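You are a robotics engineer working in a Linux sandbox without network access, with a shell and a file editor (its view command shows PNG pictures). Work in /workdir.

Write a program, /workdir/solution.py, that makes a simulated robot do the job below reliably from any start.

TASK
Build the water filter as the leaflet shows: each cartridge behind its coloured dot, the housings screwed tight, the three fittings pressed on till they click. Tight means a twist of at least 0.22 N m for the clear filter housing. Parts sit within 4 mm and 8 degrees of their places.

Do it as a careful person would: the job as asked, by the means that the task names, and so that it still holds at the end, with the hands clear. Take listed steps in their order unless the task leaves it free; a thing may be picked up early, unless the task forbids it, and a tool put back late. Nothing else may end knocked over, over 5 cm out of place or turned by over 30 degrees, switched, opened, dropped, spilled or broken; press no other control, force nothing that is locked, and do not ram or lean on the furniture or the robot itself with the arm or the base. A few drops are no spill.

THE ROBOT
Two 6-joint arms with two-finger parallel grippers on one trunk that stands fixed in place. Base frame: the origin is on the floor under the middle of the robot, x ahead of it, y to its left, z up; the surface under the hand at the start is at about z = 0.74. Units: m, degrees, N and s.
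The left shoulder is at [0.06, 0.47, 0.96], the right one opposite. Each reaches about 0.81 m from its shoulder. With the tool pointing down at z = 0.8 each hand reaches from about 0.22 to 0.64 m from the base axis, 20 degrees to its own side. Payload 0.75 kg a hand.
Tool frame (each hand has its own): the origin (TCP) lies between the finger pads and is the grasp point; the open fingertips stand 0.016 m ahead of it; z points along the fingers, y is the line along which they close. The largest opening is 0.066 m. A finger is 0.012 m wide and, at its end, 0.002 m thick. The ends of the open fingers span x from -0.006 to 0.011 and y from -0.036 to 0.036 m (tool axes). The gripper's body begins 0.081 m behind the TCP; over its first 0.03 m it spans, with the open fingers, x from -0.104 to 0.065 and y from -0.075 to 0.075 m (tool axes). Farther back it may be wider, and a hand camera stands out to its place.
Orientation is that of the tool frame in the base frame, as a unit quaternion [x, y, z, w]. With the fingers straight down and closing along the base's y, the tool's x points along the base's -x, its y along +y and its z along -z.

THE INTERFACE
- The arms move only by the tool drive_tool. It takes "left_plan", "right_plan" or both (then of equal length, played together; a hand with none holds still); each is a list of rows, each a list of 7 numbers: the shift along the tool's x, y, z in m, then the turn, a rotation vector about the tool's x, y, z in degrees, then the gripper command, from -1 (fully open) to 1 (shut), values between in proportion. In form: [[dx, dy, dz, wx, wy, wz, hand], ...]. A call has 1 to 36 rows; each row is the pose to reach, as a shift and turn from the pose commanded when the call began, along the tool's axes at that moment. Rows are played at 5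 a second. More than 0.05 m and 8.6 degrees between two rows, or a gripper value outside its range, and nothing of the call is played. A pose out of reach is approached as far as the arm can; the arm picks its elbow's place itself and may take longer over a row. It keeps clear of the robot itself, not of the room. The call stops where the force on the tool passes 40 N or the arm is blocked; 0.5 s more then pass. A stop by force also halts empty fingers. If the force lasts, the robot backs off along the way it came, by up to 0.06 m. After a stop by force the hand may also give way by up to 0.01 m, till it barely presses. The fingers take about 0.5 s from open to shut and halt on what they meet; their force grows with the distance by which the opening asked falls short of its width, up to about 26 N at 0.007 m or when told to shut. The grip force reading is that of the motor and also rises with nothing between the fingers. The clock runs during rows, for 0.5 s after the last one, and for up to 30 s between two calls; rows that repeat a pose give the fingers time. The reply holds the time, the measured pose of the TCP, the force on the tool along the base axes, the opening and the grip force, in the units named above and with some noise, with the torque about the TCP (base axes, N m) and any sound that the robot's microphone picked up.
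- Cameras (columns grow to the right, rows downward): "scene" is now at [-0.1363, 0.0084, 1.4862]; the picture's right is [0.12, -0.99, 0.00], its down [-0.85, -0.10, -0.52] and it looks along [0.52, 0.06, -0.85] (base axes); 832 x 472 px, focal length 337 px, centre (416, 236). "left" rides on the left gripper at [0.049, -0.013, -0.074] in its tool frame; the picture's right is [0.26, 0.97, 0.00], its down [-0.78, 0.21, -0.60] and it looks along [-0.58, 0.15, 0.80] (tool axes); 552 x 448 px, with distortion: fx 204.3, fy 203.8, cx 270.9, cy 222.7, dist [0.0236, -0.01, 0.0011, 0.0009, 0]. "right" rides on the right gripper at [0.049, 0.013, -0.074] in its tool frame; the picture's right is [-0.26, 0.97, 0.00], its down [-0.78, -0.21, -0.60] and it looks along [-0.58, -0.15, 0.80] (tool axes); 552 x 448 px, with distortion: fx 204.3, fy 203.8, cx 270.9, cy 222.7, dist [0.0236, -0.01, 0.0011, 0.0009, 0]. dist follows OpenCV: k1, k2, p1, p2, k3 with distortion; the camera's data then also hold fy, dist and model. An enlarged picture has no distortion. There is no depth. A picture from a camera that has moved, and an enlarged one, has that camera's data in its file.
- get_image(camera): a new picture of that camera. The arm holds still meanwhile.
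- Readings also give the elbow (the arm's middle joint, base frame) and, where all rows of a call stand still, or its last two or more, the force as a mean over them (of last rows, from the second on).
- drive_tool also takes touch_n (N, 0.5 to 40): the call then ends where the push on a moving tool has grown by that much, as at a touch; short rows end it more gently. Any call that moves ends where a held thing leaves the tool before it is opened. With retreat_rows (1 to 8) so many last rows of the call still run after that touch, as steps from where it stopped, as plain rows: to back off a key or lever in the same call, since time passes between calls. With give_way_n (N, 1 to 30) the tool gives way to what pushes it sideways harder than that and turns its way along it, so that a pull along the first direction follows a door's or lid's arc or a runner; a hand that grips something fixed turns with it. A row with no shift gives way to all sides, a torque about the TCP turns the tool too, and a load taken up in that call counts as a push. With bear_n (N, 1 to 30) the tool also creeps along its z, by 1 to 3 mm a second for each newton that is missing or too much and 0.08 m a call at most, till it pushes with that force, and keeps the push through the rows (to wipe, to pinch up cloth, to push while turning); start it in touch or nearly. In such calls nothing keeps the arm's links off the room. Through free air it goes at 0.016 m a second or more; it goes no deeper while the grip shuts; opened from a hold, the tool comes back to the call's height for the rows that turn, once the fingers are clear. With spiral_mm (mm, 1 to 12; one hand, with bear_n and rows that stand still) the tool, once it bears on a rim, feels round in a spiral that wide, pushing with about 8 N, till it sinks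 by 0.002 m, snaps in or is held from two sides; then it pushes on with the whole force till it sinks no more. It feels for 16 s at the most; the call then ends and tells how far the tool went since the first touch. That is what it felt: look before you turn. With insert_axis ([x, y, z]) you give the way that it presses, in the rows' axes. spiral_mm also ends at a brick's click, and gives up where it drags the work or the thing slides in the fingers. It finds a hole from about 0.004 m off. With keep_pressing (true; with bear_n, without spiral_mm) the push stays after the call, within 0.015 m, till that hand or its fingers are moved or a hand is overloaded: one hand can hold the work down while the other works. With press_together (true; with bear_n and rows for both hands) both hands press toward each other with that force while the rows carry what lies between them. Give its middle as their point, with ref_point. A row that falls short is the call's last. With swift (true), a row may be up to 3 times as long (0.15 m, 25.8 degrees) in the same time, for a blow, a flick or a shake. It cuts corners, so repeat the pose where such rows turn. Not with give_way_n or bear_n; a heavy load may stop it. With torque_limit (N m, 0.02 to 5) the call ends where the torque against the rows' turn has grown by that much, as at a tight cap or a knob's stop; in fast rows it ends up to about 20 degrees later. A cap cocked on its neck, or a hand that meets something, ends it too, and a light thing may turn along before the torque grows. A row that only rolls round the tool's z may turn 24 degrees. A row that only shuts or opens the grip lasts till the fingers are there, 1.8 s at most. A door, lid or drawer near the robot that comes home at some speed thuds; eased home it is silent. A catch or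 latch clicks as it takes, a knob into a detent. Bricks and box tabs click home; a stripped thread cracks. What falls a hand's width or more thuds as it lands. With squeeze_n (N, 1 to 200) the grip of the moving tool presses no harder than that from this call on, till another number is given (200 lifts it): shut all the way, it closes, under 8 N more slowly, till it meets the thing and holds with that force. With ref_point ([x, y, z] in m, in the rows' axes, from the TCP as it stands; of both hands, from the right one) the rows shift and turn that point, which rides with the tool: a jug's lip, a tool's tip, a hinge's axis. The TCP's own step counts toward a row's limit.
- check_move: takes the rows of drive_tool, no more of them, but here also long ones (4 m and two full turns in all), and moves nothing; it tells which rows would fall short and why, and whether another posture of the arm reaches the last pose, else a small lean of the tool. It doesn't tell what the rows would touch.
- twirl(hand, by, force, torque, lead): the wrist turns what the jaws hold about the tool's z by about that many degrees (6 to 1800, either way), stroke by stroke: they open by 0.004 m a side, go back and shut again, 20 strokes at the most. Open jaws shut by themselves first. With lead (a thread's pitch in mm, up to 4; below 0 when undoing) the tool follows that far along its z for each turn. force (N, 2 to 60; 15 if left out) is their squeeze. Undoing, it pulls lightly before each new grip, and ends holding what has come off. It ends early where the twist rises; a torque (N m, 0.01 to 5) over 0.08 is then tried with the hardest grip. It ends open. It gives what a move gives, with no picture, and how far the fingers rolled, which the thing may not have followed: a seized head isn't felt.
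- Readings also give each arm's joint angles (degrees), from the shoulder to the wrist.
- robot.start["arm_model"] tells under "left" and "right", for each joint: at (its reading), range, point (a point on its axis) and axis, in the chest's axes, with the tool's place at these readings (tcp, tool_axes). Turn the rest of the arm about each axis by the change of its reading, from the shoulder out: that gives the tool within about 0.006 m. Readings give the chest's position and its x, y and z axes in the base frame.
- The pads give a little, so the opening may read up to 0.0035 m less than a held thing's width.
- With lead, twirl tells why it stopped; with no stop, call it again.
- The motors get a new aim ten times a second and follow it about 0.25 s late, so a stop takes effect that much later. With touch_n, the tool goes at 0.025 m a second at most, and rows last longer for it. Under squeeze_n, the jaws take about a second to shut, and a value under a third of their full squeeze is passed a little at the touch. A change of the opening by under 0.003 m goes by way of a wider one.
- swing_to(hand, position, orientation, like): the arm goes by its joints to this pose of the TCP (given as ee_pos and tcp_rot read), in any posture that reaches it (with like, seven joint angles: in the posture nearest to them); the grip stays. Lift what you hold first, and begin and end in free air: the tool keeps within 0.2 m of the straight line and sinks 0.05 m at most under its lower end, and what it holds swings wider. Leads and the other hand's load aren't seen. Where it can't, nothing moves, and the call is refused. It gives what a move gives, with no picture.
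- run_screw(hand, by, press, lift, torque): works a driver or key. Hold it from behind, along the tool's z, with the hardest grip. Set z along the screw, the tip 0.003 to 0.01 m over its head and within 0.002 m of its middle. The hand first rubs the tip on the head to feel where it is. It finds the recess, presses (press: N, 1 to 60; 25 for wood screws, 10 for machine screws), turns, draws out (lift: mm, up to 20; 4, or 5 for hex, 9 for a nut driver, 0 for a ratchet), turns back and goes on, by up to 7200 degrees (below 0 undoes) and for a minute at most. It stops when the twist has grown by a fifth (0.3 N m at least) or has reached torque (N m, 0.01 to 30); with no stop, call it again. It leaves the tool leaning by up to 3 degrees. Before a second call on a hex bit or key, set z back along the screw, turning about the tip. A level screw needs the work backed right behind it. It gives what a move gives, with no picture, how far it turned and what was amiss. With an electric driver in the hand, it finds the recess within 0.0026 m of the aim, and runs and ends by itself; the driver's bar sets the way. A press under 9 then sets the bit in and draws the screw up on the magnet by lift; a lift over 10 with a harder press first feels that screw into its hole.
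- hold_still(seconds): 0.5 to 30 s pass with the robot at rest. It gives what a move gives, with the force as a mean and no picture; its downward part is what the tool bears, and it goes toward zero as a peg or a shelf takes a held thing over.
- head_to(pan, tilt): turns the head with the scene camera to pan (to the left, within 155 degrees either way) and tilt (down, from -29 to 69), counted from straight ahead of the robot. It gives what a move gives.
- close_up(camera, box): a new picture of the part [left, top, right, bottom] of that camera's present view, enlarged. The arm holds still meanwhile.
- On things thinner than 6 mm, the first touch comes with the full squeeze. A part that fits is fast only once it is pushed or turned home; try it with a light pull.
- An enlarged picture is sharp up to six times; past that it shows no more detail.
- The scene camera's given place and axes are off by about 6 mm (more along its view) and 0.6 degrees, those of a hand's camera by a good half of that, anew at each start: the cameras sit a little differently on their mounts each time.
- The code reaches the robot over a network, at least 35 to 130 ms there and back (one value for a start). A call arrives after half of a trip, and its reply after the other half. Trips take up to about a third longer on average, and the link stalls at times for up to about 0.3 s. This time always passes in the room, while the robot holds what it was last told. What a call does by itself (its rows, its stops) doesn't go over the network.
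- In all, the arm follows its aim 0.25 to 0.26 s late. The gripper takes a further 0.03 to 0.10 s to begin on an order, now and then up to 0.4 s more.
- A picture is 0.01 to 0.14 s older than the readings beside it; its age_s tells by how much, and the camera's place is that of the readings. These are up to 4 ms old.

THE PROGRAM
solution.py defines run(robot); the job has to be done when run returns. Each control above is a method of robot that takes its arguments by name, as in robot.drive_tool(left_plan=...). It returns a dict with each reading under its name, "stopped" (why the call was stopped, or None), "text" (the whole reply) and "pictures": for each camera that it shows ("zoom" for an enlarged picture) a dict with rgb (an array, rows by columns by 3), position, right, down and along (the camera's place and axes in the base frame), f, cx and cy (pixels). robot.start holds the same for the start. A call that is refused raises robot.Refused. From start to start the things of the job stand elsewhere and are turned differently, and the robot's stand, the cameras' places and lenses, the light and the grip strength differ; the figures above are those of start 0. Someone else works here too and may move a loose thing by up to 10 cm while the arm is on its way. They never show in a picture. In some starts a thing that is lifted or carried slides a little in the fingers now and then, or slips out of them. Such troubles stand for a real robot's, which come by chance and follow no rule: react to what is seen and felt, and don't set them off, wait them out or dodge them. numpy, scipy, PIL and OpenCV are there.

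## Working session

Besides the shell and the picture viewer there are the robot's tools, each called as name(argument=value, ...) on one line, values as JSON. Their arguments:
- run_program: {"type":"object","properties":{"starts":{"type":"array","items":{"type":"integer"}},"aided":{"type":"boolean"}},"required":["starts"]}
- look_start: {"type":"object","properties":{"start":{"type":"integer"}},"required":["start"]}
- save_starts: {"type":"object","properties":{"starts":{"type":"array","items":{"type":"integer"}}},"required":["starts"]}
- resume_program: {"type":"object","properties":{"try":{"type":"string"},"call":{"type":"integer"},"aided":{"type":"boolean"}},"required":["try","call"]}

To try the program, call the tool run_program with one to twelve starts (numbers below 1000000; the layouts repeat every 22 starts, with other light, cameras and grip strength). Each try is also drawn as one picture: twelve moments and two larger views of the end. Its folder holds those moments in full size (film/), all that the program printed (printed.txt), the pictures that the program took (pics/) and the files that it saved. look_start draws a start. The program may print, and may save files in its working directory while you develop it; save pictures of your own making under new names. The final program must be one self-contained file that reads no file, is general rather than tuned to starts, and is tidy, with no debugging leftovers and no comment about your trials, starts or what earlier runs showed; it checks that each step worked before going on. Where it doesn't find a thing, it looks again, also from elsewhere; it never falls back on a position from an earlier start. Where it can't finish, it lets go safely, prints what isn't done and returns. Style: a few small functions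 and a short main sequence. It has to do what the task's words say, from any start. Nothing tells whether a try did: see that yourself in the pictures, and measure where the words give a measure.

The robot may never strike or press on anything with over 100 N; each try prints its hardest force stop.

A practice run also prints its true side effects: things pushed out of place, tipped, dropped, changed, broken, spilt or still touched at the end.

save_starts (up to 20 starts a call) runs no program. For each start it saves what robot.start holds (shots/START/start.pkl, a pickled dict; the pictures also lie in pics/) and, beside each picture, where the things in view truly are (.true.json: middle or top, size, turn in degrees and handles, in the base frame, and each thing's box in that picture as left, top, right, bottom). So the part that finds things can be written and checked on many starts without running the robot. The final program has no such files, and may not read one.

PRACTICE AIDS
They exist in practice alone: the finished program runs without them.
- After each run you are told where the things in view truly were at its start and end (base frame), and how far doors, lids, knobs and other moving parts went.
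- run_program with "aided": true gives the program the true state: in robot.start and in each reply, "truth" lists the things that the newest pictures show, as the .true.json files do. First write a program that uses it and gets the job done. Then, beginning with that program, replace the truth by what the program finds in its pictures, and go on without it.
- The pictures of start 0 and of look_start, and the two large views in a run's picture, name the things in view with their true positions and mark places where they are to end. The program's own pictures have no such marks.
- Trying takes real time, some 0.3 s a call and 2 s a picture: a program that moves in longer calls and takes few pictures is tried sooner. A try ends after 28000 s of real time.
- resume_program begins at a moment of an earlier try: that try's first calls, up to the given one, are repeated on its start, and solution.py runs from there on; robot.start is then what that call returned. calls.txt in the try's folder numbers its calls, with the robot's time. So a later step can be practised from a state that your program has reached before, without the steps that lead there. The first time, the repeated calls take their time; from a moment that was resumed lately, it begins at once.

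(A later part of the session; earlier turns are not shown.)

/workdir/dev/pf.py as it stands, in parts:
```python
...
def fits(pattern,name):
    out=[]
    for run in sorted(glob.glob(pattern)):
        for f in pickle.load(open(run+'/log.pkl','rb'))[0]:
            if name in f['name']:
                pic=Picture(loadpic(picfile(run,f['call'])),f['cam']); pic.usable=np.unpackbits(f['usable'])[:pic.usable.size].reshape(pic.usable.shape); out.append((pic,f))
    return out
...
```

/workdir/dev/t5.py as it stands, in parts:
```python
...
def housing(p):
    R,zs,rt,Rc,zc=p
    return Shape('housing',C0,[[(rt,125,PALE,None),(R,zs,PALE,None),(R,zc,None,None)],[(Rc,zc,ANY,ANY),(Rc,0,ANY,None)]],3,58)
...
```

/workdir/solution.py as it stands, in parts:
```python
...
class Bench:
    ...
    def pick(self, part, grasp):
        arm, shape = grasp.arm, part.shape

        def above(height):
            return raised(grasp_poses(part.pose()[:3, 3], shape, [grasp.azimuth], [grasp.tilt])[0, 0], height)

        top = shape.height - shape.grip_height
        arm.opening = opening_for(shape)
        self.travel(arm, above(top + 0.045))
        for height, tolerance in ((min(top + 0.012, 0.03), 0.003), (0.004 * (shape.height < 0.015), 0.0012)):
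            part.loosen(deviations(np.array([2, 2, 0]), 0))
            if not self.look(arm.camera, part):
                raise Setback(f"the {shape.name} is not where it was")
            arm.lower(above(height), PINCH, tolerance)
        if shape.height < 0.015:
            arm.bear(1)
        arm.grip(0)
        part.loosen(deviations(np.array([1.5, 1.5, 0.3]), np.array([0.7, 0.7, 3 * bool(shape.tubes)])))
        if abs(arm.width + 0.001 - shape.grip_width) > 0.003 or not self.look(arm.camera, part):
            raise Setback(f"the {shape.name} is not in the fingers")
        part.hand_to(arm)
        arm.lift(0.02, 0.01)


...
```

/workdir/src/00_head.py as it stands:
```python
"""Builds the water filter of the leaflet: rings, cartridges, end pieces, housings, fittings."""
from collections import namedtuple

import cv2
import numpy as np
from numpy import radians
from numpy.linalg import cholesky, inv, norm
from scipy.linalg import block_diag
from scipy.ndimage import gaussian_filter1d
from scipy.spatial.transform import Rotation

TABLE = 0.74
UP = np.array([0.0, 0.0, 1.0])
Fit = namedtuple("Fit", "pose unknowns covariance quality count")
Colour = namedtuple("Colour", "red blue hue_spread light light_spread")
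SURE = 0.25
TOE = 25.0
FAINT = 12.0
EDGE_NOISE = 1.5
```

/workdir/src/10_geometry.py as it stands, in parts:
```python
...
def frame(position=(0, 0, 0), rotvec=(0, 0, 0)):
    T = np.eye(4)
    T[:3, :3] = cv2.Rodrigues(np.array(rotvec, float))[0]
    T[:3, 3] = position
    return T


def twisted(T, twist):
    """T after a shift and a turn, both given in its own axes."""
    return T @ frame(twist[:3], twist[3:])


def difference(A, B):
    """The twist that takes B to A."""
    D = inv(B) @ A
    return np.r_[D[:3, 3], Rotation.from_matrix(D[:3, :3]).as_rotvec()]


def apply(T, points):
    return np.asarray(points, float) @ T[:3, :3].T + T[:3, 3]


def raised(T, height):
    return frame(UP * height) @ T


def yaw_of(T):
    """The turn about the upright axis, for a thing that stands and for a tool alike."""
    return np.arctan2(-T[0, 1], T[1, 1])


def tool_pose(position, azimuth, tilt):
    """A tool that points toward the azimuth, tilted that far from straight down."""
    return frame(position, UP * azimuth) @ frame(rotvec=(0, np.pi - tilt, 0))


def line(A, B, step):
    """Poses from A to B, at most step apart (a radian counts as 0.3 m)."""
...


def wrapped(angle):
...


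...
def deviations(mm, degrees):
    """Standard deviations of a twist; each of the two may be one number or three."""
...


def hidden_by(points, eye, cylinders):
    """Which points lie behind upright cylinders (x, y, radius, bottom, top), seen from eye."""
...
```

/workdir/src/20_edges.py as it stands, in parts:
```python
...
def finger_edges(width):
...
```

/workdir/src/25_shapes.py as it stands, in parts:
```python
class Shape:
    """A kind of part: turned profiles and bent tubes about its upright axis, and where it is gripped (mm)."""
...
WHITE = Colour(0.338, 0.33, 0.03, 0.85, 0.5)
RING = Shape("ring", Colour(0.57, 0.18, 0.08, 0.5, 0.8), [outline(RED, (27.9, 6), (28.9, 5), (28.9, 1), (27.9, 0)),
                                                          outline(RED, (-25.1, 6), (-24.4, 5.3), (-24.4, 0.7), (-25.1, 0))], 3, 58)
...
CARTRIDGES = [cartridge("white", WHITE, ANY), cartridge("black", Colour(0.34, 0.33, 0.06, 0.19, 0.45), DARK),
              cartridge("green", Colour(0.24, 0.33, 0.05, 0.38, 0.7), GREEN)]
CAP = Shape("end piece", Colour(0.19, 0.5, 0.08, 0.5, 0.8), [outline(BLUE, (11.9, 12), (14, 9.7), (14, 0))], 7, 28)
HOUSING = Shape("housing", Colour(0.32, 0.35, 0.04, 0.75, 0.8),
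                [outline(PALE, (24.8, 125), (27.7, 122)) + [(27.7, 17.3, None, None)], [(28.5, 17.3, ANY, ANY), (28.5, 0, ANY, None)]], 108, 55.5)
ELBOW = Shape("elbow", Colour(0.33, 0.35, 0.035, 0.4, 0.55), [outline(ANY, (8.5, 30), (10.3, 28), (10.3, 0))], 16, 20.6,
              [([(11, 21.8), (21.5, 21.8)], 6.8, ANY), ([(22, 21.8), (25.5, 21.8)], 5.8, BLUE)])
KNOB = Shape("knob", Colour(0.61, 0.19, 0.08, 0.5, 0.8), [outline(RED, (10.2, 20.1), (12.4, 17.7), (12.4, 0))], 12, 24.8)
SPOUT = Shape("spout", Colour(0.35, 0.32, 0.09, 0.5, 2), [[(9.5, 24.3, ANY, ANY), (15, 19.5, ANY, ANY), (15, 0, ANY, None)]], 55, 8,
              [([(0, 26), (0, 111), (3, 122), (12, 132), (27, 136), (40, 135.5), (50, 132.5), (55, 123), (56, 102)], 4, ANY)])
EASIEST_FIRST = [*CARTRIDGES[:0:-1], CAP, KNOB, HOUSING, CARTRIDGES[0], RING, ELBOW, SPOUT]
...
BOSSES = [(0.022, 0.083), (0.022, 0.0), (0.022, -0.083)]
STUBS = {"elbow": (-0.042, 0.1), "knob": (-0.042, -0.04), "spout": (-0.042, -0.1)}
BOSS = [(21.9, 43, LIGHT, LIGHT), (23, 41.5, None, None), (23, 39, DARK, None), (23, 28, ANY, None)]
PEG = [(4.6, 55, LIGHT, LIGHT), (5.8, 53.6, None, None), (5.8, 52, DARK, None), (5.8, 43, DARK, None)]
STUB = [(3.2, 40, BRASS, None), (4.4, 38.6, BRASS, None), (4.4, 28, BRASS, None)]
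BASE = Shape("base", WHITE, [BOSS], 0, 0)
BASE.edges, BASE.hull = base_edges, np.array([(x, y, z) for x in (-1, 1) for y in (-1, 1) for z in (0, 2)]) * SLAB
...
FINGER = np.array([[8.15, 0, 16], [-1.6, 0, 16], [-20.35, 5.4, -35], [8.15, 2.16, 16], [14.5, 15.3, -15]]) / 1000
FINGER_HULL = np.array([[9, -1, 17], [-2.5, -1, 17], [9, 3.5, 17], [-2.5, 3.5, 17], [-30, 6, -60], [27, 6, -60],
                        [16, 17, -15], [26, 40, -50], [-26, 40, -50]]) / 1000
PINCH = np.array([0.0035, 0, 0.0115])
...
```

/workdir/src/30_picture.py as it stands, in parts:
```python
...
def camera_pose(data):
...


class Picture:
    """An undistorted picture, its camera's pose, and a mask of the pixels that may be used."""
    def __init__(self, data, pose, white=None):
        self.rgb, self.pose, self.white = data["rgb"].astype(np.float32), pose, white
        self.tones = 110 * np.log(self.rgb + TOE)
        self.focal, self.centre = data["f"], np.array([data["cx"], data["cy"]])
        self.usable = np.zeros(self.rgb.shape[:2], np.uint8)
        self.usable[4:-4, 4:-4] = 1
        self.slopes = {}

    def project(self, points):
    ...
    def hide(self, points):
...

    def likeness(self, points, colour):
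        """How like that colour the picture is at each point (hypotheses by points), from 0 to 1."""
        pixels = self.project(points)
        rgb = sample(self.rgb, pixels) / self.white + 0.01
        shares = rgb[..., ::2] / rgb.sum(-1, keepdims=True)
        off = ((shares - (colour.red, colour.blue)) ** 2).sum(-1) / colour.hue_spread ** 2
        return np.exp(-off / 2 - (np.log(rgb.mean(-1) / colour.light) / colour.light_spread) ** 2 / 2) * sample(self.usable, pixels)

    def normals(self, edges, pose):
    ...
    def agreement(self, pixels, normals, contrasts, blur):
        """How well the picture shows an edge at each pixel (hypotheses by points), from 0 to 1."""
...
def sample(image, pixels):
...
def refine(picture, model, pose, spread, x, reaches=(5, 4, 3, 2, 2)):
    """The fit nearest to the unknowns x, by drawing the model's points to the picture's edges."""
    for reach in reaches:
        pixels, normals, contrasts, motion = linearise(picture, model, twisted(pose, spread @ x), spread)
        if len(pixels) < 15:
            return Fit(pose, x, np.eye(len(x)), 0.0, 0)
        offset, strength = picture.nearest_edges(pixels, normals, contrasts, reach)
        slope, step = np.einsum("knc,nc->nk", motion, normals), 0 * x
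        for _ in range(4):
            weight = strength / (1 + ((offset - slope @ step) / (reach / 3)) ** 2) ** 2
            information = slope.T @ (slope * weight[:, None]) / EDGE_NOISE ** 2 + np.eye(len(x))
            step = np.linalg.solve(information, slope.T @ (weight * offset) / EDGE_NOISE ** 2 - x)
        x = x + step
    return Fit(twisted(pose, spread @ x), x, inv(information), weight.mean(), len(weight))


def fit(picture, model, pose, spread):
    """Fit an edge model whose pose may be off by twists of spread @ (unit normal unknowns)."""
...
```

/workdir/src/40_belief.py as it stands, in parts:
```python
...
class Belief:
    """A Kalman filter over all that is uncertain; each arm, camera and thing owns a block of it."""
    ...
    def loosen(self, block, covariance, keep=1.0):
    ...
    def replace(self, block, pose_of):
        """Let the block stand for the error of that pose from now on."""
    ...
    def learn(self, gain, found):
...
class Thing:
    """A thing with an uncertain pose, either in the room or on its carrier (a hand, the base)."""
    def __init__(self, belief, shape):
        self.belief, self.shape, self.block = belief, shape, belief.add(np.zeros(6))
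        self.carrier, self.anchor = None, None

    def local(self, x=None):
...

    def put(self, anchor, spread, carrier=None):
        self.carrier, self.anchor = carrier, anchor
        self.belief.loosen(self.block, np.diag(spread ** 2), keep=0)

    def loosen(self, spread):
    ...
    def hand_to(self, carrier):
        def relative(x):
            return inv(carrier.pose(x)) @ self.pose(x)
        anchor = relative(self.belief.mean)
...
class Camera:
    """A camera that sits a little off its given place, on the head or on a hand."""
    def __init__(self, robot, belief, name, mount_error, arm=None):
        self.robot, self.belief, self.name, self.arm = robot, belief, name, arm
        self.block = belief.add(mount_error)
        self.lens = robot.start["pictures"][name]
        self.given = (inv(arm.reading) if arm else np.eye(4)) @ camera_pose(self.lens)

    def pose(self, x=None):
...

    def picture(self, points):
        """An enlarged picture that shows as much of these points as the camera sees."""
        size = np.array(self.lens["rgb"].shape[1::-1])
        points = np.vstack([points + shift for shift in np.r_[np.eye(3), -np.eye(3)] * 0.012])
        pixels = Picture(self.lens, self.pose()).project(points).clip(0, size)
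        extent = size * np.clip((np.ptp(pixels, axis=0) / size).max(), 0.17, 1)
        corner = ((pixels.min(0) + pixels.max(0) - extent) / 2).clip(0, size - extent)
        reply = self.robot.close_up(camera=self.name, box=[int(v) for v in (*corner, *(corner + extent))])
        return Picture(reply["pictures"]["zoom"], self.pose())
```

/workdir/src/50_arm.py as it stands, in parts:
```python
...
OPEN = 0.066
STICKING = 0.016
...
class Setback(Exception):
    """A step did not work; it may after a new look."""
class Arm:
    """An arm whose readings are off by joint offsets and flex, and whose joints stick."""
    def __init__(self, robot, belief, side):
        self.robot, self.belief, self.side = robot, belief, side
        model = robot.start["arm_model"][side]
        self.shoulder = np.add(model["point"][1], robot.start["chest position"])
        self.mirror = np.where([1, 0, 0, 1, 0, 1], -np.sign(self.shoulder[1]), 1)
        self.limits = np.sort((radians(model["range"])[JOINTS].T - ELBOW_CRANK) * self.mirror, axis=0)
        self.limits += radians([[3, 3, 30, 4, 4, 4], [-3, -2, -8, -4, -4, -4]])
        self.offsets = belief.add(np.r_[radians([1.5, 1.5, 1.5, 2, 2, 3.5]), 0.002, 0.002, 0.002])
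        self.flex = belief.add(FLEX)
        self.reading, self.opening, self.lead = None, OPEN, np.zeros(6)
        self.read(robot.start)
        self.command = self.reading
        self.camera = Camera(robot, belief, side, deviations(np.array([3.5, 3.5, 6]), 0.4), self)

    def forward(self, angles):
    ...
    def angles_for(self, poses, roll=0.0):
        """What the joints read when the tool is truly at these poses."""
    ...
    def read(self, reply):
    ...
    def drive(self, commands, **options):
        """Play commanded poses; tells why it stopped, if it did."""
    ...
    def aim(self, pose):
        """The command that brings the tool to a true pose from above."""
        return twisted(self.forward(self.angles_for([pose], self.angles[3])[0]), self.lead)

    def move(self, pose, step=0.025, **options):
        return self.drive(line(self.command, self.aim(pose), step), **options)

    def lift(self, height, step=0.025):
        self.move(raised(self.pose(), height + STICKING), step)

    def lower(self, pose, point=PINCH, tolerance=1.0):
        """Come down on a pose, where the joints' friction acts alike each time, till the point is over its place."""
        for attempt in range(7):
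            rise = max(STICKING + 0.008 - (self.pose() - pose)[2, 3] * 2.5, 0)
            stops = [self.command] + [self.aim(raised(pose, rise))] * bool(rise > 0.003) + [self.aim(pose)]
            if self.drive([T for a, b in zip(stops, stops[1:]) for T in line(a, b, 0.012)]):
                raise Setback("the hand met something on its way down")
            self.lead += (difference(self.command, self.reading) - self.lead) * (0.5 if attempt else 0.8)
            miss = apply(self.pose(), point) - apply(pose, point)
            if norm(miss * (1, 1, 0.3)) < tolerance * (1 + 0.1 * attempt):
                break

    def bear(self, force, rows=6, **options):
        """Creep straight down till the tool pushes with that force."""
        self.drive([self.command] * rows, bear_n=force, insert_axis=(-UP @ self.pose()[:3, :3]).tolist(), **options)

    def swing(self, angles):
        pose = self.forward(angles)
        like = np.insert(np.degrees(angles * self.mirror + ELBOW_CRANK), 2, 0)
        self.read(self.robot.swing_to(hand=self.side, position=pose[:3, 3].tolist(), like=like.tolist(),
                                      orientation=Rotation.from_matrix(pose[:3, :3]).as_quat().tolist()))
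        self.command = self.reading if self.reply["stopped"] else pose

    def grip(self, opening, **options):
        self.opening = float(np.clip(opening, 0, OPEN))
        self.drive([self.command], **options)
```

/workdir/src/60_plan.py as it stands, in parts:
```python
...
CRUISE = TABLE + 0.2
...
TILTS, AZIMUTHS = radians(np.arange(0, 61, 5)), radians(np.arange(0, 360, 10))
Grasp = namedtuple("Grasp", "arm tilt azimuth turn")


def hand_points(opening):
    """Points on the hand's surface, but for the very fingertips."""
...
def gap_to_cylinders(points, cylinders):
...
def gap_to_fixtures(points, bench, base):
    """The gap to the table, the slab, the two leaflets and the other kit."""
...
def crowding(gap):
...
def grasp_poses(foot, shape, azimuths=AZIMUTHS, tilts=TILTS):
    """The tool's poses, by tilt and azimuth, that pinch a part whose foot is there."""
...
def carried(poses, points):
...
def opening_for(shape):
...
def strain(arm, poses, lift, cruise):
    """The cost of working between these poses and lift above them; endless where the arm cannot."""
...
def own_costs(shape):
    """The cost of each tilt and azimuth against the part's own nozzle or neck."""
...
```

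```bash
cd /workdir && cat > src/35_detect.py <<'E'


# ---------------------------------------------------------------- finding things on the table

def visible_edges(picture, shape, blockers):
    """The shape's edge model for this picture, less what upright cylinders hide."""
    def model(eye, pose):
        edges = shape.edges(eye, np.clip(5 * norm(eye) / picture.focal, 0.0007, 0.003))
        return edges[~hidden_by(apply(pose, edges[:, :3]), picture.pose[:3, 3], blockers)]
    return model


def outline_merits(picture, edges, pose, spots):
    """How well the edges show with the pose shifted to each spot."""
    pixels = picture.project(apply(pose, edges[:, :3]) + (spots - pose[:3, 3])[:, None])
    return picture.agreement(pixels, picture.normals(edges, pose), edges[:, 9].astype(int), 1.5).mean(1)


def likely_spots(picture, shape, spots, count, yaw=0.0):
    """The few spots where the shape's colour and the outline of its body show best."""
    if not len(spots):
        return []
    likeness = picture.likeness(spots[:, None] + shape.skin, shape.colour).mean(1)
    spots, merit = spots[likeness > 0.25], np.sqrt(likeness[likeness > 0.25])
    tiles = np.round(spots[:, :2] / 0.06) @ (1, 1000)
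    for tile in np.unique(tiles):
        middle = frame(spots[tiles == tile].mean(0), UP * yaw)
        edges = shape.edges(apply(inv(middle), picture.pose[:3, 3]), 0.004)
        body = edges[norm(edges[:, :2], axis=1) < shape.radius + 0.001] if shape.tubes else edges
        merit[tiles == tile] *= outline_merits(picture, body, middle, spots[tiles == tile])
    best = []
    while len(best) < count and merit.max(initial=0) > 0.1:
        best.append(spots[merit.argmax()])
        merit[norm(spots - best[-1], axis=1) < 0.012] = 0
    return best


def aligned(picture, shape, spot):
    """The upright pose near a spot in which the shape's outline shows best."""
    near = spot + np.mgrid[-4:5, -4:5, :1].reshape(3, -1).T * 0.001
    poses = [frame(spot, UP * yaw) for yaw in (radians(np.arange(0, 360, 5)) if shape.tubes else [0])]
    merits = np.array([outline_merits(picture, shape.edges(apply(inv(T), picture.pose[:3, 3]), 0.002), T, near) for T in poses])
    return frame(near[merits.max(0).argmax()] - spot) @ poses[merits.max(1).argmax()]


def judge(picture, shape, pose, blockers):
    """How sure it is that the shape stands about there, and its best pose."""
    spread = np.diag(deviations(2, 4))[:, [0, 1, 5]]
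    found = refine(picture, visible_edges(picture, shape, blockers), pose, spread, np.zeros(3), (4, 3, 2))
    skin = apply(found.pose, shape.skin)
    seen = ~hidden_by(skin, picture.pose[:3, 3], blockers)
    likeness = picture.likeness(skin[None], shape.colour)[0] @ seen / max(seen.sum(), 0.6 * len(skin))
    return found.quality * np.sqrt(likeness), found.pose
E
python3 - <<'E'
p='src/30_picture.py'; s=open(p).read()
s=s.replace('''        slope, step = np.einsum("knc,nc->nk", motion, normals), 0 * x
''','''        slope, step = np.einsum("knc,nc->nk", motion, normals), 0 * x
        leeway = np.hypot(reach / 3, FACETS * picture.focal / norm((pose - picture.pose)[:3, 3]))
''').replace("/ (reach / 3)) ** 2) ** 2","/ leeway) ** 2) ** 2")
s=s.replace('''        self.usable[4:-4, 4:-4] = 1
        self.slopes = {}''','''        self.usable[4:-4, 4:-4] = 1
        self.slopes = {}''')
s=s.replace('''    def likeness(self''','''    def colour_at(self, points):
        return np.median(sample(self.rgb, self.project(points)[None])[0], axis=0)

    def likeness(self''')
open(p,'w').write(s)

p='src/00_head.py'; s=open(p).read()
s=s.replace("FAINT =","FACETS = 0.00012\nFAINT =").replace("from collections import namedtuple\n","from collections import namedtuple\nfrom itertools import permutations\n"); open(p,'w').write(s)

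p='src/25_shapes.py'; s=open(p).read()
s=s.replace('Shape("base", WHITE, ','Shape("base", Colour(0.33, 0.33, 0.3, 1, 3), ')
s=s.replace('''BOSS = [(21.9''','''DOTS = np.array([[(-0.06, y + 0.0215 + side, 0.014) for side in (-0.002, 0, 0.002)] for _, y in BOSSES])
DOT_COLOURS = [Colour(0.36, 0.31, 0.05, 0.55, 0.5), Colour(0.4, 0.26, 0.2, 0.09, 0.6), Colour(0.28, 0.3, 0.04, 0.27, 0.6)]
BOSS = [(21.9''')
open(p,'w').write(s)

p='src/40_belief.py'; s=open(p).read()
s=s.replace('''        self.lens = robot.start["pictures"][name]
        self.given = (inv(arm.reading) if arm else np.eye(4)) @ camera_pose(self.lens)
''','''        self.white = np.full(3, 180, np.float32)
        self.mount(robot.start)

    def mount(self, reply):
        self.lens = reply["pictures"][self.name]
        self.given = (inv(self.arm.reading) if self.arm else np.eye(4)) @ camera_pose(self.lens)
''')
s=s.replace("def picture(self, points):","def picture(self, points, fingers=False):")
s=s.replace('''        return Picture(reply["pictures"]["zoom"], self.pose())
''','''        picture = Picture(reply["pictures"]["zoom"], self.pose(), self.white)
        for side in (1, -1) if self.arm and not fingers else ():
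            picture.hide(apply(self.arm.pose(), (FINGER_HULL + (0, self.arm.width / 2, 0)) * (1, side, 1)))
        return picture
''')
s=s.replace('''        self.carrier, self.anchor = None, None
''','''        self.carrier, self.anchor, self.seated = None, None, False
''')
s=s.replace('''    def put(self''','''    def foot(self):
        """Where its foot would be if it stood upright about its grip."""
        return apply(self.pose(), UP * self.shape.grip_height) - UP * self.shape.grip_height

    def forget(self):
        self.carrier, self.anchor = None, None

    def put(self''')
s=s.replace("return inv(carrier.pose(x)) @ self.pose(x)","return inv(carrier.pose(x)) @ self.pose(x) if carrier else self.pose(x)")
open(p,'w').write(s)

p='src/50_arm.py'; s=open(p).read()
s=s.replace("None, OPEN, np.zeros(6)","None, OPEN, np.zeros((2, 3))")
s=s.replace('''        return twisted(self.forward(self.angles_for([pose], self.angles[3])[0]), self.lead)
''','''        reading = self.forward(self.angles_for([pose], self.angles[3])[0])
        return twisted(reading, (self.lead @ reading[:3, :3]).ravel())

    def lag(self):
        """The shift and turn by which the tool trails its command, in the room's axes."""
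        return difference(self.command, self.reading).reshape(2, 3) @ self.reading[:3, :3].T

    def follow(self, poses, step=0.025, **options):
        stops = [self.command] + [self.aim(pose) for pose in poses]
        return self.drive([T for a, b in zip(stops, stops[1:]) for T in line(a, b, step)], **options)
''')
a=s.index("    def move("); b=s.index("    def lift(")
s=s[:a]+s[b:]
s=s.replace("self.move(raised(self.pose(), height + STICKING), step)","self.follow([raised(self.pose(), height + STICKING)], step)")
a=s.index("            stops = [self.command] + [self.aim(raised"); b=s.index('                raise Setback("the hand met')
s=s[:a]+"            if self.follow([raised(pose, rise), pose] if rise > 0.003 else [pose], 0.012):\n"+s[b:]
s=s.replace("(difference(self.command, self.reading) - self.lead)","(self.lag() - self.lead)")
s=s.replace('''tolist(), **options)

    def swing''','''tolist(), **options)
        return "snap" in self.reply["text"] or "click" in self.reply["text"]

    def swing''').replace('''pushes with that force."""''','''pushes with that force; tells whether something clicked."""''')
s=s.replace('''        self.command = self.reading if self.reply["stopped"] else pose
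''','''        self.command = self.reading if self.reply["stopped"] else pose
        if self.reply["stopped"]:
            raise Setback(self.reply["stopped"])
''')
open(p,'w').write(s)

p='src/60_plan.py'; s=open(p).read()
s=s.replace('Grasp = namedtuple("Grasp", "arm tilt azimuth turn")','''Grasp = namedtuple("Grasp", "arm tilt azimuth turn")
Seat = namedtuple("Seat", "shape host at yaw entry clearance force")''')
s+='''

def steps_of(angle):
    return int(round(angle / AZIMUTHS[1])) % len(AZIMUTHS)


def carry_costs(source, own, yaw, target):
    """The cost of a carry between two stations, by arm, tilt, azimuth and the part's turn."""
    count = np.arange(len(AZIMUTHS))
    return (source + np.roll(own, steps_of(yaw), 1))[..., None] + target[:, :, (count[:, None] + count) % len(count)]


def cheapest(costs, arms, turn=None):
    """The least of such costs and its grasp, for any turn or for the one given."""
    costs = costs if turn is None else costs[..., [steps_of(turn)]]
    arm, tilt, azimuth, steps = np.unravel_index(costs.argmin(), costs.shape)
    return costs.min(), Grasp(arms[arm], TILTS[tilt], AZIMUTHS[azimuth], AZIMUTHS[steps] if turn is None else turn)
'''
open(p,'w').write(s)
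E
cat > src/70_bench.py <<'E'


# ---------------------------------------------------------------- the bench

UPRIGHT = np.array([1, 1, 0, 0, 0, 1])
FIXED_YAW = np.array([1, 1, 1, 1, 1, 0])


class Bench:
    """The robot and all that it knows of the things before it."""

    def __init__(self, robot):
        self.robot, self.belief = robot, Belief()
        self.arms = [Arm(robot, self.belief, side) for side in ("left", "right")]
        self.head = Camera(robot, self.belief, "scene", deviations(np.array([5, 5, 9]), 0.6))
        self.base = Thing(self.belief, BASE)
        self.parts = [Thing(self.belief, shape) for shape in [RING, CAP, HOUSING] * 3 + CARTRIDGES + [ELBOW, KNOB, SPOUT]]
        self.origin, self.dots = None, np.zeros((3, 3))

    def held(self, arm):
        return [part for part in self.parts if part.carrier is arm]

    def known(self):
        return [thing for thing in [self.base] + self.parts if thing.anchor is not None]

    def cylinders(self, without=()):
        return np.vstack([thing.shape.cylinders(thing.pose()) for thing in self.known() if thing not in without] + [np.zeros((0, 5))])

    def blockers(self, thing):
        """The cylinders that may hide a thing."""
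        return self.cylinders([thing] + [part for part in self.parts if part.shape is RING]) + (0, 0, 0.001, 0.001, 0)

    def gap(self, points, without=()):
        gap = gap_to_cylinders(points, self.cylinders(without))
        return gap if self.origin is None else np.minimum(gap, gap_to_fixtures(points, self.origin, self.base.pose()))

    def spots(self, step, room, without=()):
        """Places on this kit's part of the table with that much room around them."""
        spots = apply(self.origin, np.mgrid[-0.245:0.25:step, -0.45:0.32:step, :1].reshape(3, -1).T)
        fixtures = gap_to_fixtures(spots + UP * 0.1, self.origin, raised(self.base.pose(), 0.1)) - 0.008
        return spots[np.minimum(gap_to_cylinders(spots, self.cylinders(without)), fixtures) > room]

    def look(self, camera, thing, picture=None):
        """Fit the thing in a picture and learn from it; tells whether it was there."""
        picture = picture or camera.picture(apply(thing.pose(), thing.shape.hull))
        picture.pose = camera.pose()
        return self.observe(camera, picture, thing, visible_edges(picture, thing.shape, self.blockers(thing)))

    def observe(self, camera, picture, body, model):
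        spread, gain = self.belief.spread(lambda x: picture.pose @ inv(camera.pose(x)) @ body.pose(x), deviations(0.25, 0.12))
        found = fit(picture, model, body.pose(), spread)
        if found.quality > SEEN:
            self.belief.learn(gain, found)
        return found.quality > SEEN

    def look_for(self, camera, thing, *spreads):
        """Look at a thing that may have moved by one of these spreads, the least that explains the picture."""
        margin = np.r_[np.eye(3), -np.eye(3)][:, None] * spreads[-1][:3]
        picture = camera.picture((apply(thing.pose(), thing.shape.hull) + margin).reshape(-1, 3))
        for spread in spreads:
            thing.loosen(spread)
            if self.look(camera, thing, picture):
                return True
        return False

    def station_costs(self, part, foot, lift):
        """The cost, by arm, tilt and azimuth, of gripping the part with its foot there."""
        poses = grasp_poses(foot, part.shape).reshape(-1, 4, 4)
        costs = np.array([strain(arm, poses, lift, CRUISE - foot[2]) for arm in self.arms])
        able = np.isfinite(costs).any(0)
        costs[:, able] += crowding(self.gap(carried(poses[able], hand_points(opening_for(part.shape))), [part]).min(1))
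        return costs.reshape(2, len(TILTS), -1)

    def travel(self, arm, pose):
        """Go up, across by the joints at a safe height, and down to the pose."""
        held = self.held(arm)
        points = np.vstack([hand_points(arm.width), FINGER] + [apply(part.local(), part.shape.hull) for part in held])
        ends = [raised(T, max(CRUISE - apply(T, points)[:, 2].min(), 0)) for T in (arm.pose(), pose)]
        arm.follow([raised(ends[0], STICKING)])
        roll = arm.angles_for([pose])[0, 3]
        for back in np.arange(0, 0.2, 0.04):
            stops = [arm.angles_for([frame((-k, 0, 0.7 * k)) @ T], roll)[0].clip(*arm.limits)
                     for T, k, roll in ((ends[0], back, arm.angles[3]), (ends[1], back, roll), (ends[1], 0, roll))]
            path = np.array([arm.forward(angles) for angles in np.linspace(stops[0], stops[1], 12)])
            if self.gap(carried(path, points), held).min() > 0.02:
                break
        for angles in stops if back else stops[2:]:
            arm.swing(angles)
        arm.lead = arm.lag()
        arm.lower(pose)

    def park(self):
        for arm in self.arms:
            pose = tool_pose(arm.shoulder + (0.2, 0, 0.1), 0, 0)
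            if norm(difference(arm.pose(), pose)) > 0.15:
                self.travel(arm, pose)
E
cat > src/75_survey.py <<'E'


# ---------------------------------------------------------------- looking about

HAND_VIEWS = [(-0.1, 0.1, 50), (0.0, 0.33, -90), (-0.2, 0.25, 0), (-0.15, 0.08, -20)]


def find_base(bench):
    head, base = bench.head, bench.base
    spots = np.mgrid[0.3:0.8:0.004, -0.35:0.35:0.004, TABLE:1].reshape(3, -1).T
    for pan in (0, 15, -15):
        bench.robot.head_to(pan=pan, tilt=45)
        head.mount(bench.robot.get_image(camera="scene"))
        picture = head.picture(spots)
        for yaw in radians([0, 6, -6, 12, -12]):
            for spot in likely_spots(picture, BASE, spots, 2, yaw):
                base.put(frame(spot, UP * yaw), deviations(15, 3) * UPRIGHT)
                if read_base(bench, head):
                    bench.origin = base.pose()
                    return
    raise Setback("the filter base is not to be seen")


def read_base(bench, camera):
    """Look at the base, take the camera's white from it, and read its dots."""
    picture = camera.picture(apply(bench.base.pose(), BASE.hull))
    if not bench.look(camera, bench.base, picture):
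        return False
    picture.pose = camera.pose()
    picture.white = camera.white = picture.colour_at(apply(bench.base.pose(), BASE.skin))
    dots = apply(bench.base.pose(), DOTS)
    seen = ~hidden_by(dots[:, 1], picture.pose[:3, 3], bench.blockers(bench.base))
    bench.dots += np.array([picture.likeness(dots, colour).mean(1) * seen for colour in DOT_COLOURS]).T
    return True


def cartridge_order(bench):
    """The cartridge for each boss, by the dots."""
    orders = sorted(permutations(range(3)), key=lambda order: -bench.dots[range(3), order].sum())
    if bench.dots[range(3), orders[0]].sum() - bench.dots[range(3), orders[1]].sum() < 0.3:
        raise Setback("the coloured dots cannot be read")
    return [CARTRIDGES[k] for k in orders[0]]


def calibrate(bench, arm):
    """Learn where the hand's camera and joints truly are, from the fingers and from the base."""
    side = np.sign(arm.shoulder[1])
    for first, shift, turn, tilt in ((True, (-0.1, 0.08, 0.23), 0, 15), (False, (-0.06, 0.04, 0.22), 30, 30)):
        place = bench.base.pose()[:3, 3] + np.multiply(shift, (1, side, 1))
        bearing = np.arctan2(*(place - arm.shoulder)[1::-1])
        bench.travel(arm, tool_pose(place, bearing + radians(turn) * side, radians(tilt)))
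        for opening in (0.025, OPEN) if first else ():
            arm.grip(opening)
            arm.grip(opening)
            edges = finger_edges(arm.width)
            bench.observe(arm.camera, arm.camera.picture(apply(arm.pose(), edges[:, :3]), True), arm, lambda *_: edges)
        read_base(bench, arm.camera)
    bench.park()


def survey(bench, camera):
    """Forget the parts that have left their places on the table, and find those that are missing."""
    picture = camera.picture(bench.spots(0.05, 0)[:, None].repeat(2, 1).reshape(-1, 3) + np.tile([0 * UP, 0.1 * UP], (len(bench.spots(0.05, 0)), 1)))
    eye = picture.pose[:3, 3]
    for part in [part for part in bench.known()[1:] if not part.carrier and not camera.arm]:
        in_view = not hidden_by(apply(part.pose(), part.shape.skin), eye, bench.blockers(part)).any()
        if in_view and judge(picture, part.shape, aligned_as(picture, part), bench.blockers(part))[0] < 0.7 * SURE:
            part.forget()
    for shape in EASIEST_FIRST:
        missing = [part for part in bench.parts if part.shape is shape and part.anchor is None]
        if missing:
            spots = bench.spots(0.003, shape.radius - 0.004)
            spots = spots[~hidden_by(spots + UP * shape.skin[-1, 2], eye, bench.blockers(None)) | (shape is RING)]
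            identify(bench, camera, missing, likely_spots(picture, shape, spots, len(missing) + 2))


def aligned_as(picture, part):
    return aligned(picture, part.shape, part.pose()[:3, 3], [yaw_of(part.pose())])


def identify(bench, camera, missing, spots):
    """Take a closer look at each likely spot, and put the missing parts where they surely are."""
    shape = missing[0].shape
    for spot in spots:
        if missing and gap_to_cylinders(spot[None], bench.cylinders())[0] > shape.radius - 0.004:
            picture = camera.picture(spot + np.vstack([shape.hull, shape.hull * (-1, 1, 1), shape.hull[:, [1, 0, 2]], shape.hull[:, [1, 0, 2]] * (1, -1, 1)]))
            yaws = radians(np.arange(0, 360, 5)) if shape.tubes else [0]
            sureness, pose = judge(picture, shape, aligned(picture, shape, spot, yaws), bench.blockers(None))
            if sureness > SURE:
                missing.pop().put(pose, deviations(4, 6 * bool(shape.tubes)) * UPRIGHT)


def find(bench, shape):
    """The loose parts of this shape, looked for from the head and, if need be, from the hands."""
    def found():
        return [part for part in bench.known() if part.shape is shape and not part.seated]

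    def complete():
        return found() and all(part.anchor is not None for part in bench.parts if part.shape.height > 0.05)

    bench.park()
    survey(bench, bench.head)
    for arm in bench.arms:
        side = np.sign(arm.shoulder[1])
        for x, y, azimuth in HAND_VIEWS:
            if not complete():
                bench.travel(arm, tool_pose(apply(bench.origin, (x, y * side, 0.26)), radians(azimuth) * side, 0))
                bench.look(arm.camera, bench.base)
                survey(bench, arm.camera)
        bench.park()
    if not found():
        raise Setback(f"no {shape.name} is to be seen")
    return found()
E
sed -i 's/^def aligned(picture, shape, spot):/def aligned(picture, shape, spot, yaws):/; s/poses = \[frame(spot, UP \* yaw) for yaw in (radians(np.arange(0, 360, 5)) if shape.tubes else \[0\])\]/poses = [frame(spot, UP * yaw) for yaw in yaws]/' src/35_detect.py
sed -i 's/^SURE = 0.25/SURE, SEEN = 0.25, 0.22/' src/00_head.py
cat > src/80_handle.py <<'E'


# ---------------------------------------------------------------- handling parts

TIGHT, PITCH = 0.3, 0.002
ON_THREAD, SCREWED_HOME = 0.0395, 0.034


def seat_pose(seat):
    return (seat.host.pose() if seat.host else np.eye(4)) @ frame(seat.at, UP * (seat.yaw or 0))


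def plan(bench, parts, seat):
    """The part to take, the grasp, and where to: the seat, or a spot on the table to grip it anew."""
    goal, own, options = seat_pose(seat), own_costs(seat.shape), []
    sources = [bench.station_costs(part, part.foot(), 0.05) for part in parts]
    target = bench.station_costs(parts[0], goal[:3, 3], seat.clearance + 0.02)

    def last_leg(source, yaw):
        return cheapest(carry_costs(source, own, yaw, target), bench.arms, None if seat.yaw is None else yaw_of(goal) - yaw)

    for part, source in zip(parts, sources):
        options.append((*last_leg(source, yaw_of(part.pose())), part, seat))
    if min(option[0] for option in options) > 14:
        part, source = min(zip(parts, sources), key=lambda pair: (pair[1] + TILTS[:, None]).min())
        for spot in free_spots(bench, part):
            stop = bench.station_costs(part, spot, 0.05)
            first_legs = carry_costs(source, own, yaw_of(part.pose()), stop)
            for turn in AZIMUTHS[::2] if seat.shape.tubes else [None]:
                cost, grasp = cheapest(first_legs, bench.arms, turn)
                pose = frame(spot, UP * (yaw_of(part.pose()) + grasp.turn))
                if bench.gap(apply(raised(pose, 0.02), seat.shape.hull), [part]).min() > 0.015:
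                    cost += last_leg(stop, yaw_of(pose))[0] + 4
                    options.append((cost, grasp, part, Seat(seat.shape, None, spot, yaw_of(pose), 0, 0.01, 2)))
    cost, *best = min(options, key=lambda option: option[0])
    if not np.isfinite(cost):
        raise Setback(f"no way is found to carry the {seat.shape.name}")
    return best


def free_spots(bench, part):
    """Places to put a part down, well within this kit's part of the table."""
    spots = bench.spots(0.035, part.shape.radius + 0.02, [part])
    x, y, _ = apply(inv(bench.origin), spots).T
    return spots[(x > -0.215) & (x < 0.06) & (y > -0.33) & (y < 0.28)]


def pick(bench, part, grasp):
    arm, shape = grasp.arm, part.shape

    def above(height):
        return raised(grasp_poses(part.foot(), shape, [grasp.azimuth], [grasp.tilt])[0, 0], height)

    top, flat = shape.height - shape.grip_height, shape.height < 0.015
    arm.opening = opening_for(shape)
    bench.travel(arm, above(top + 0.045))
    for height, tolerance in ((min(top + 0.012, 0.03), 0.003), (0.004 * flat, 0.0012)):
        if not bench.look_for(arm.camera, part, deviations(2, 2 * bool(shape.tubes)) * UPRIGHT):
            part.forget()
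            raise Setback(f"the {shape.name} is not where it was")
        arm.lower(above(height), PINCH, tolerance)
    if flat:
        arm.bear(1)
    arm.grip(0)
    nudge = deviations(np.array([1.5, 1.5, 0.3]), np.array([0.7, 0.7, 3 * bool(shape.tubes)]))
    if abs(arm.width + 0.001 - shape.grip_width) > 0.003 or not bench.look_for(arm.camera, part, nudge, 3 * nudge):
        raise Setback(f"the {shape.name} is not in the fingers")
    part.hand_to(arm)
    arm.lift(0.02, 0.01)


def check_hold(bench, part):
    """See how the part lies in the fingers now, as it may have slid."""
    arm, slide = part.carrier, deviations(1, np.array([1.5, 1.5, 1.5 * bool(part.shape.tubes)]))
    if arm.width < part.shape.grip_width - 0.006 or not bench.look_for(arm.camera, part, slide, 4 * slide):
        raise Setback(f"the {part.shape.name} has slipped")


def insert(bench, part, seat, yaw):
    """Bring the held part over its seat and press it in; tells whether it went home."""
    arm, local = part.carrier, frame(seat.at, UP * yaw)

    def above(height):
        return raised(seat.host.pose() @ local, height) @ inv(part.local())

    def look_at_seat():
        bench.base.loosen(deviations(0.4, 0.15) * UPRIGHT)
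        for thing in dict.fromkeys([seat.host, bench.base]):
            bench.look(arm.camera, thing)
        check_hold(bench, part)

    bench.travel(arm, above(seat.clearance + 0.022))
    look_at_seat()
    if seat.clearance > 0.1:
        arm.lower(above(seat.clearance + 0.006), part.local()[:3, 3], 0.002)
        arm.lower(above(seat.clearance - 0.03))
    arm.lower(above(seat.entry + 0.009), part.local()[:3, 3])
    look_at_seat()
    arm.lower(above(seat.entry + 0.004), part.local()[:3, 3], 0.001)
    clicked = arm.bear(seat.force, spiral_mm=4)
    bench.base.loosen(deviations(1, 0.5) * UPRIGHT)
    short = (part.pose() - seat.host.pose() @ local)[2, 3]
    if seat.shape.name in STUBS and not clicked and short < 0.005:
        clicked = arm.bear(2 * seat.force)
    return clicked if seat.shape.name in STUBS else short < max(0.3 * seat.entry, 0.002)


def let_go(arm, part, carrier):
    arm.grip(opening_for(part.shape))
    part.hand_to(carrier)
    arm.lift(min(part.shape.height - part.shape.grip_height, 0.03) + 0.02, 0.008)


def set_down(bench, part, pose):
    arm = part.carrier
    bench.travel(arm, raised(pose, 0.03) @ inv(part.local()))
    check_hold(bench, part)
    arm.lower(raised(pose, 0.005) @ inv(part.local()), part.local()[:3, 3], 0.003)
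    arm.bear(2)
    foot, yaw = part.pose()[:3, 3], yaw_of(part.pose())
    let_go(arm, part, None)
    part.put(frame((*foot[:2], TABLE), UP * yaw), deviations(3, 4 * bool(part.shape.tubes)) * UPRIGHT)


def mount(bench, part, grasp, seat):
    """Put the held part on its seat, let go, and see that it sits there."""
    arm, yaw = grasp.arm, yaw_of(part.pose()) + grasp.turn - yaw_of(seat.host.pose()) if seat.yaw is None else seat.yaw
    if not any(insert(bench, part, seat, yaw) for _ in range(3)):
        raise Setback(f"the {part.shape.name} does not go home")
    let_go(arm, part, seat.host)
    bench.look(arm.camera, bench.base)
    seen = bench.look_for(arm.camera, part, deviations(1.5, np.array([1.5, 1.5, 3 * bool(part.shape.tubes)])))
    miss = difference(part.local(), frame(seat.at, UP * yaw))
    if not seen or norm(miss[:3]) > 0.003 or norm(miss[3:]) > radians(6):
        raise Setback(f"the {part.shape.name} does not sit right")
    part.put(frame(seat.at, UP * (yaw + miss[5])), deviations(0.5, 0.4) * FIXED_YAW, seat.host)
    part.seated = True


def plan_strokes(bench, housing):
    """The arm, the tilt and the azimuths, clockwise from above, of the best strokes round a housing."""
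    costs, options = bench.station_costs(housing, housing.foot(), 0.02) + TILTS[:, None] / 0.3, []
    for count in range(3, 11):
        window = np.array([np.roll(costs, k, 2) for k in range(count + 1)])
        cost, grasp = cheapest((window.mean(0) + 40 / count)[..., None], bench.arms)
        options.append((cost, grasp.arm, grasp.tilt, grasp.azimuth - AZIMUTHS[:count + 1]))
    cost, *best = min(options, key=lambda option: option[0])
    if not np.isfinite(cost):
        raise Setback("there is no room to turn the housing")
    return best


def stroke(arm, axis, angle):
    """Grip, turn clockwise about the upright axis till the twist is tight, and open; tells the turn and the stop."""
    arm.grip(0)
    start = arm.pose()
    turns = np.linspace(0, -angle, int(angle / radians(5)) + 1)[1:]
    stopped = arm.follow([frame(axis, UP * turn) @ frame(-axis) @ start for turn in turns], 0.04, torque_limit=TIGHT)
    turned = wrapped(yaw_of(start) - yaw_of(arm.pose()))
    arm.grip(OPEN)
    return turned, stopped


def screw(bench, housing):
    arm, tilt, azimuths = plan_strokes(bench, housing)

    def grips(height):
        return raised(grasp_poses(housing.foot(), HOUSING, azimuths, [tilt])[0], height)

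    arm.opening = OPEN
    bench.park()
    bench.travel(arm, grips(0.04)[0])
    stalls = 0
    for _ in range(60):
        bench.base.loosen(deviations(1, 0.4) * UPRIGHT)
        bench.look(arm.camera, housing)
        arm.lower(grips(0)[0], PINCH, 0.002)
        turned, stopped = stroke(arm, housing.foot(), azimuths[0] - azimuths[-1])
        housing.anchor[2, 3] = max(housing.anchor[2, 3] - PITCH * turned / (2 * np.pi), SCREWED_HOME)
        arm.follow(grips(0.022)[max(steps_of(turned + 0.2) - 1, 0)::-1], 0.04)
        stalls = stalls + 1 if stopped and turned < radians(15) else 0
        if stalls == 2:
            return
    raise Setback("the housing does not come tight")
E
cat > src/90_run.py <<'E'


# ---------------------------------------------------------------- the job

def recover(bench):
    """After a setback: put down what is held, and take the hands clear."""
    for arm in bench.arms:
        for part in bench.held(arm):
            if arm.width < part.shape.grip_width - 0.006:
                part.forget()
            else:
                spot = min(free_spots(bench, part), key=lambda spot: norm(spot - part.foot()))
                set_down(bench, part, frame(spot, UP * yaw_of(part.pose())))
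        arm.grip(OPEN)
    bench.park()


def install(bench, seat):
    """Get a part of the seat's shape onto the seat, in several tries if need be."""
    for _ in range(7):
        try:
            grasp, part, goal = plan(bench, find(bench, seat.shape), seat)
            pick(bench, part, grasp)
            if goal is seat:
                mount(bench, part, grasp, seat)
                return part
            set_down(bench, part, seat_pose(goal))
        except (Setback, bench.robot.Refused) as trouble:
            print("setback:", trouble)
            recover(bench)
    raise Setback(f"the {seat.shape.name} is not in place")


def build(bench):
    base, bosses = bench.base, [1, 0, 2]
    for k in bosses:
        install(bench, Seat(RING, base, (*BOSSES[k], 0.028), None, 0.015, 0.027, 3))
    order = cartridge_order(bench)
    cartridges = [install(bench, Seat(order[k], base, (*BOSSES[k], 0.0435), None, 0.0115, 0.012, 6)) for k in bosses]
    for cartridge in cartridges:
        install(bench, Seat(CAP, cartridge, (0, 0, 0.095), None, 0.006, 0.006, 6))
    for k in bosses:
        screw(bench, install(bench, Seat(HOUSING, base, (*BOSSES[k], ON_THREAD), None, 0.0035, 0.111, 6)))
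    for shape, yaw in ((ELBOW, np.pi / 2), (KNOB, None), (SPOUT, -np.pi / 2)):
        install(bench, Seat(shape, base, (*STUBS[shape.name], 0.028), yaw, 0.012, 0.012, 12))


def run(robot):
    bench = Bench(robot)
    try:
        bench.park()
        find_base(bench)
        survey(bench, bench.head)
        for arm in bench.arms:
            calibrate(bench, arm)
        build(bench)
        print("The water filter is built.")
    except (Setback, robot.Refused) as trouble:
        print("Not done:", trouble)
    recover(bench)
E
```

```text
(no output)
```

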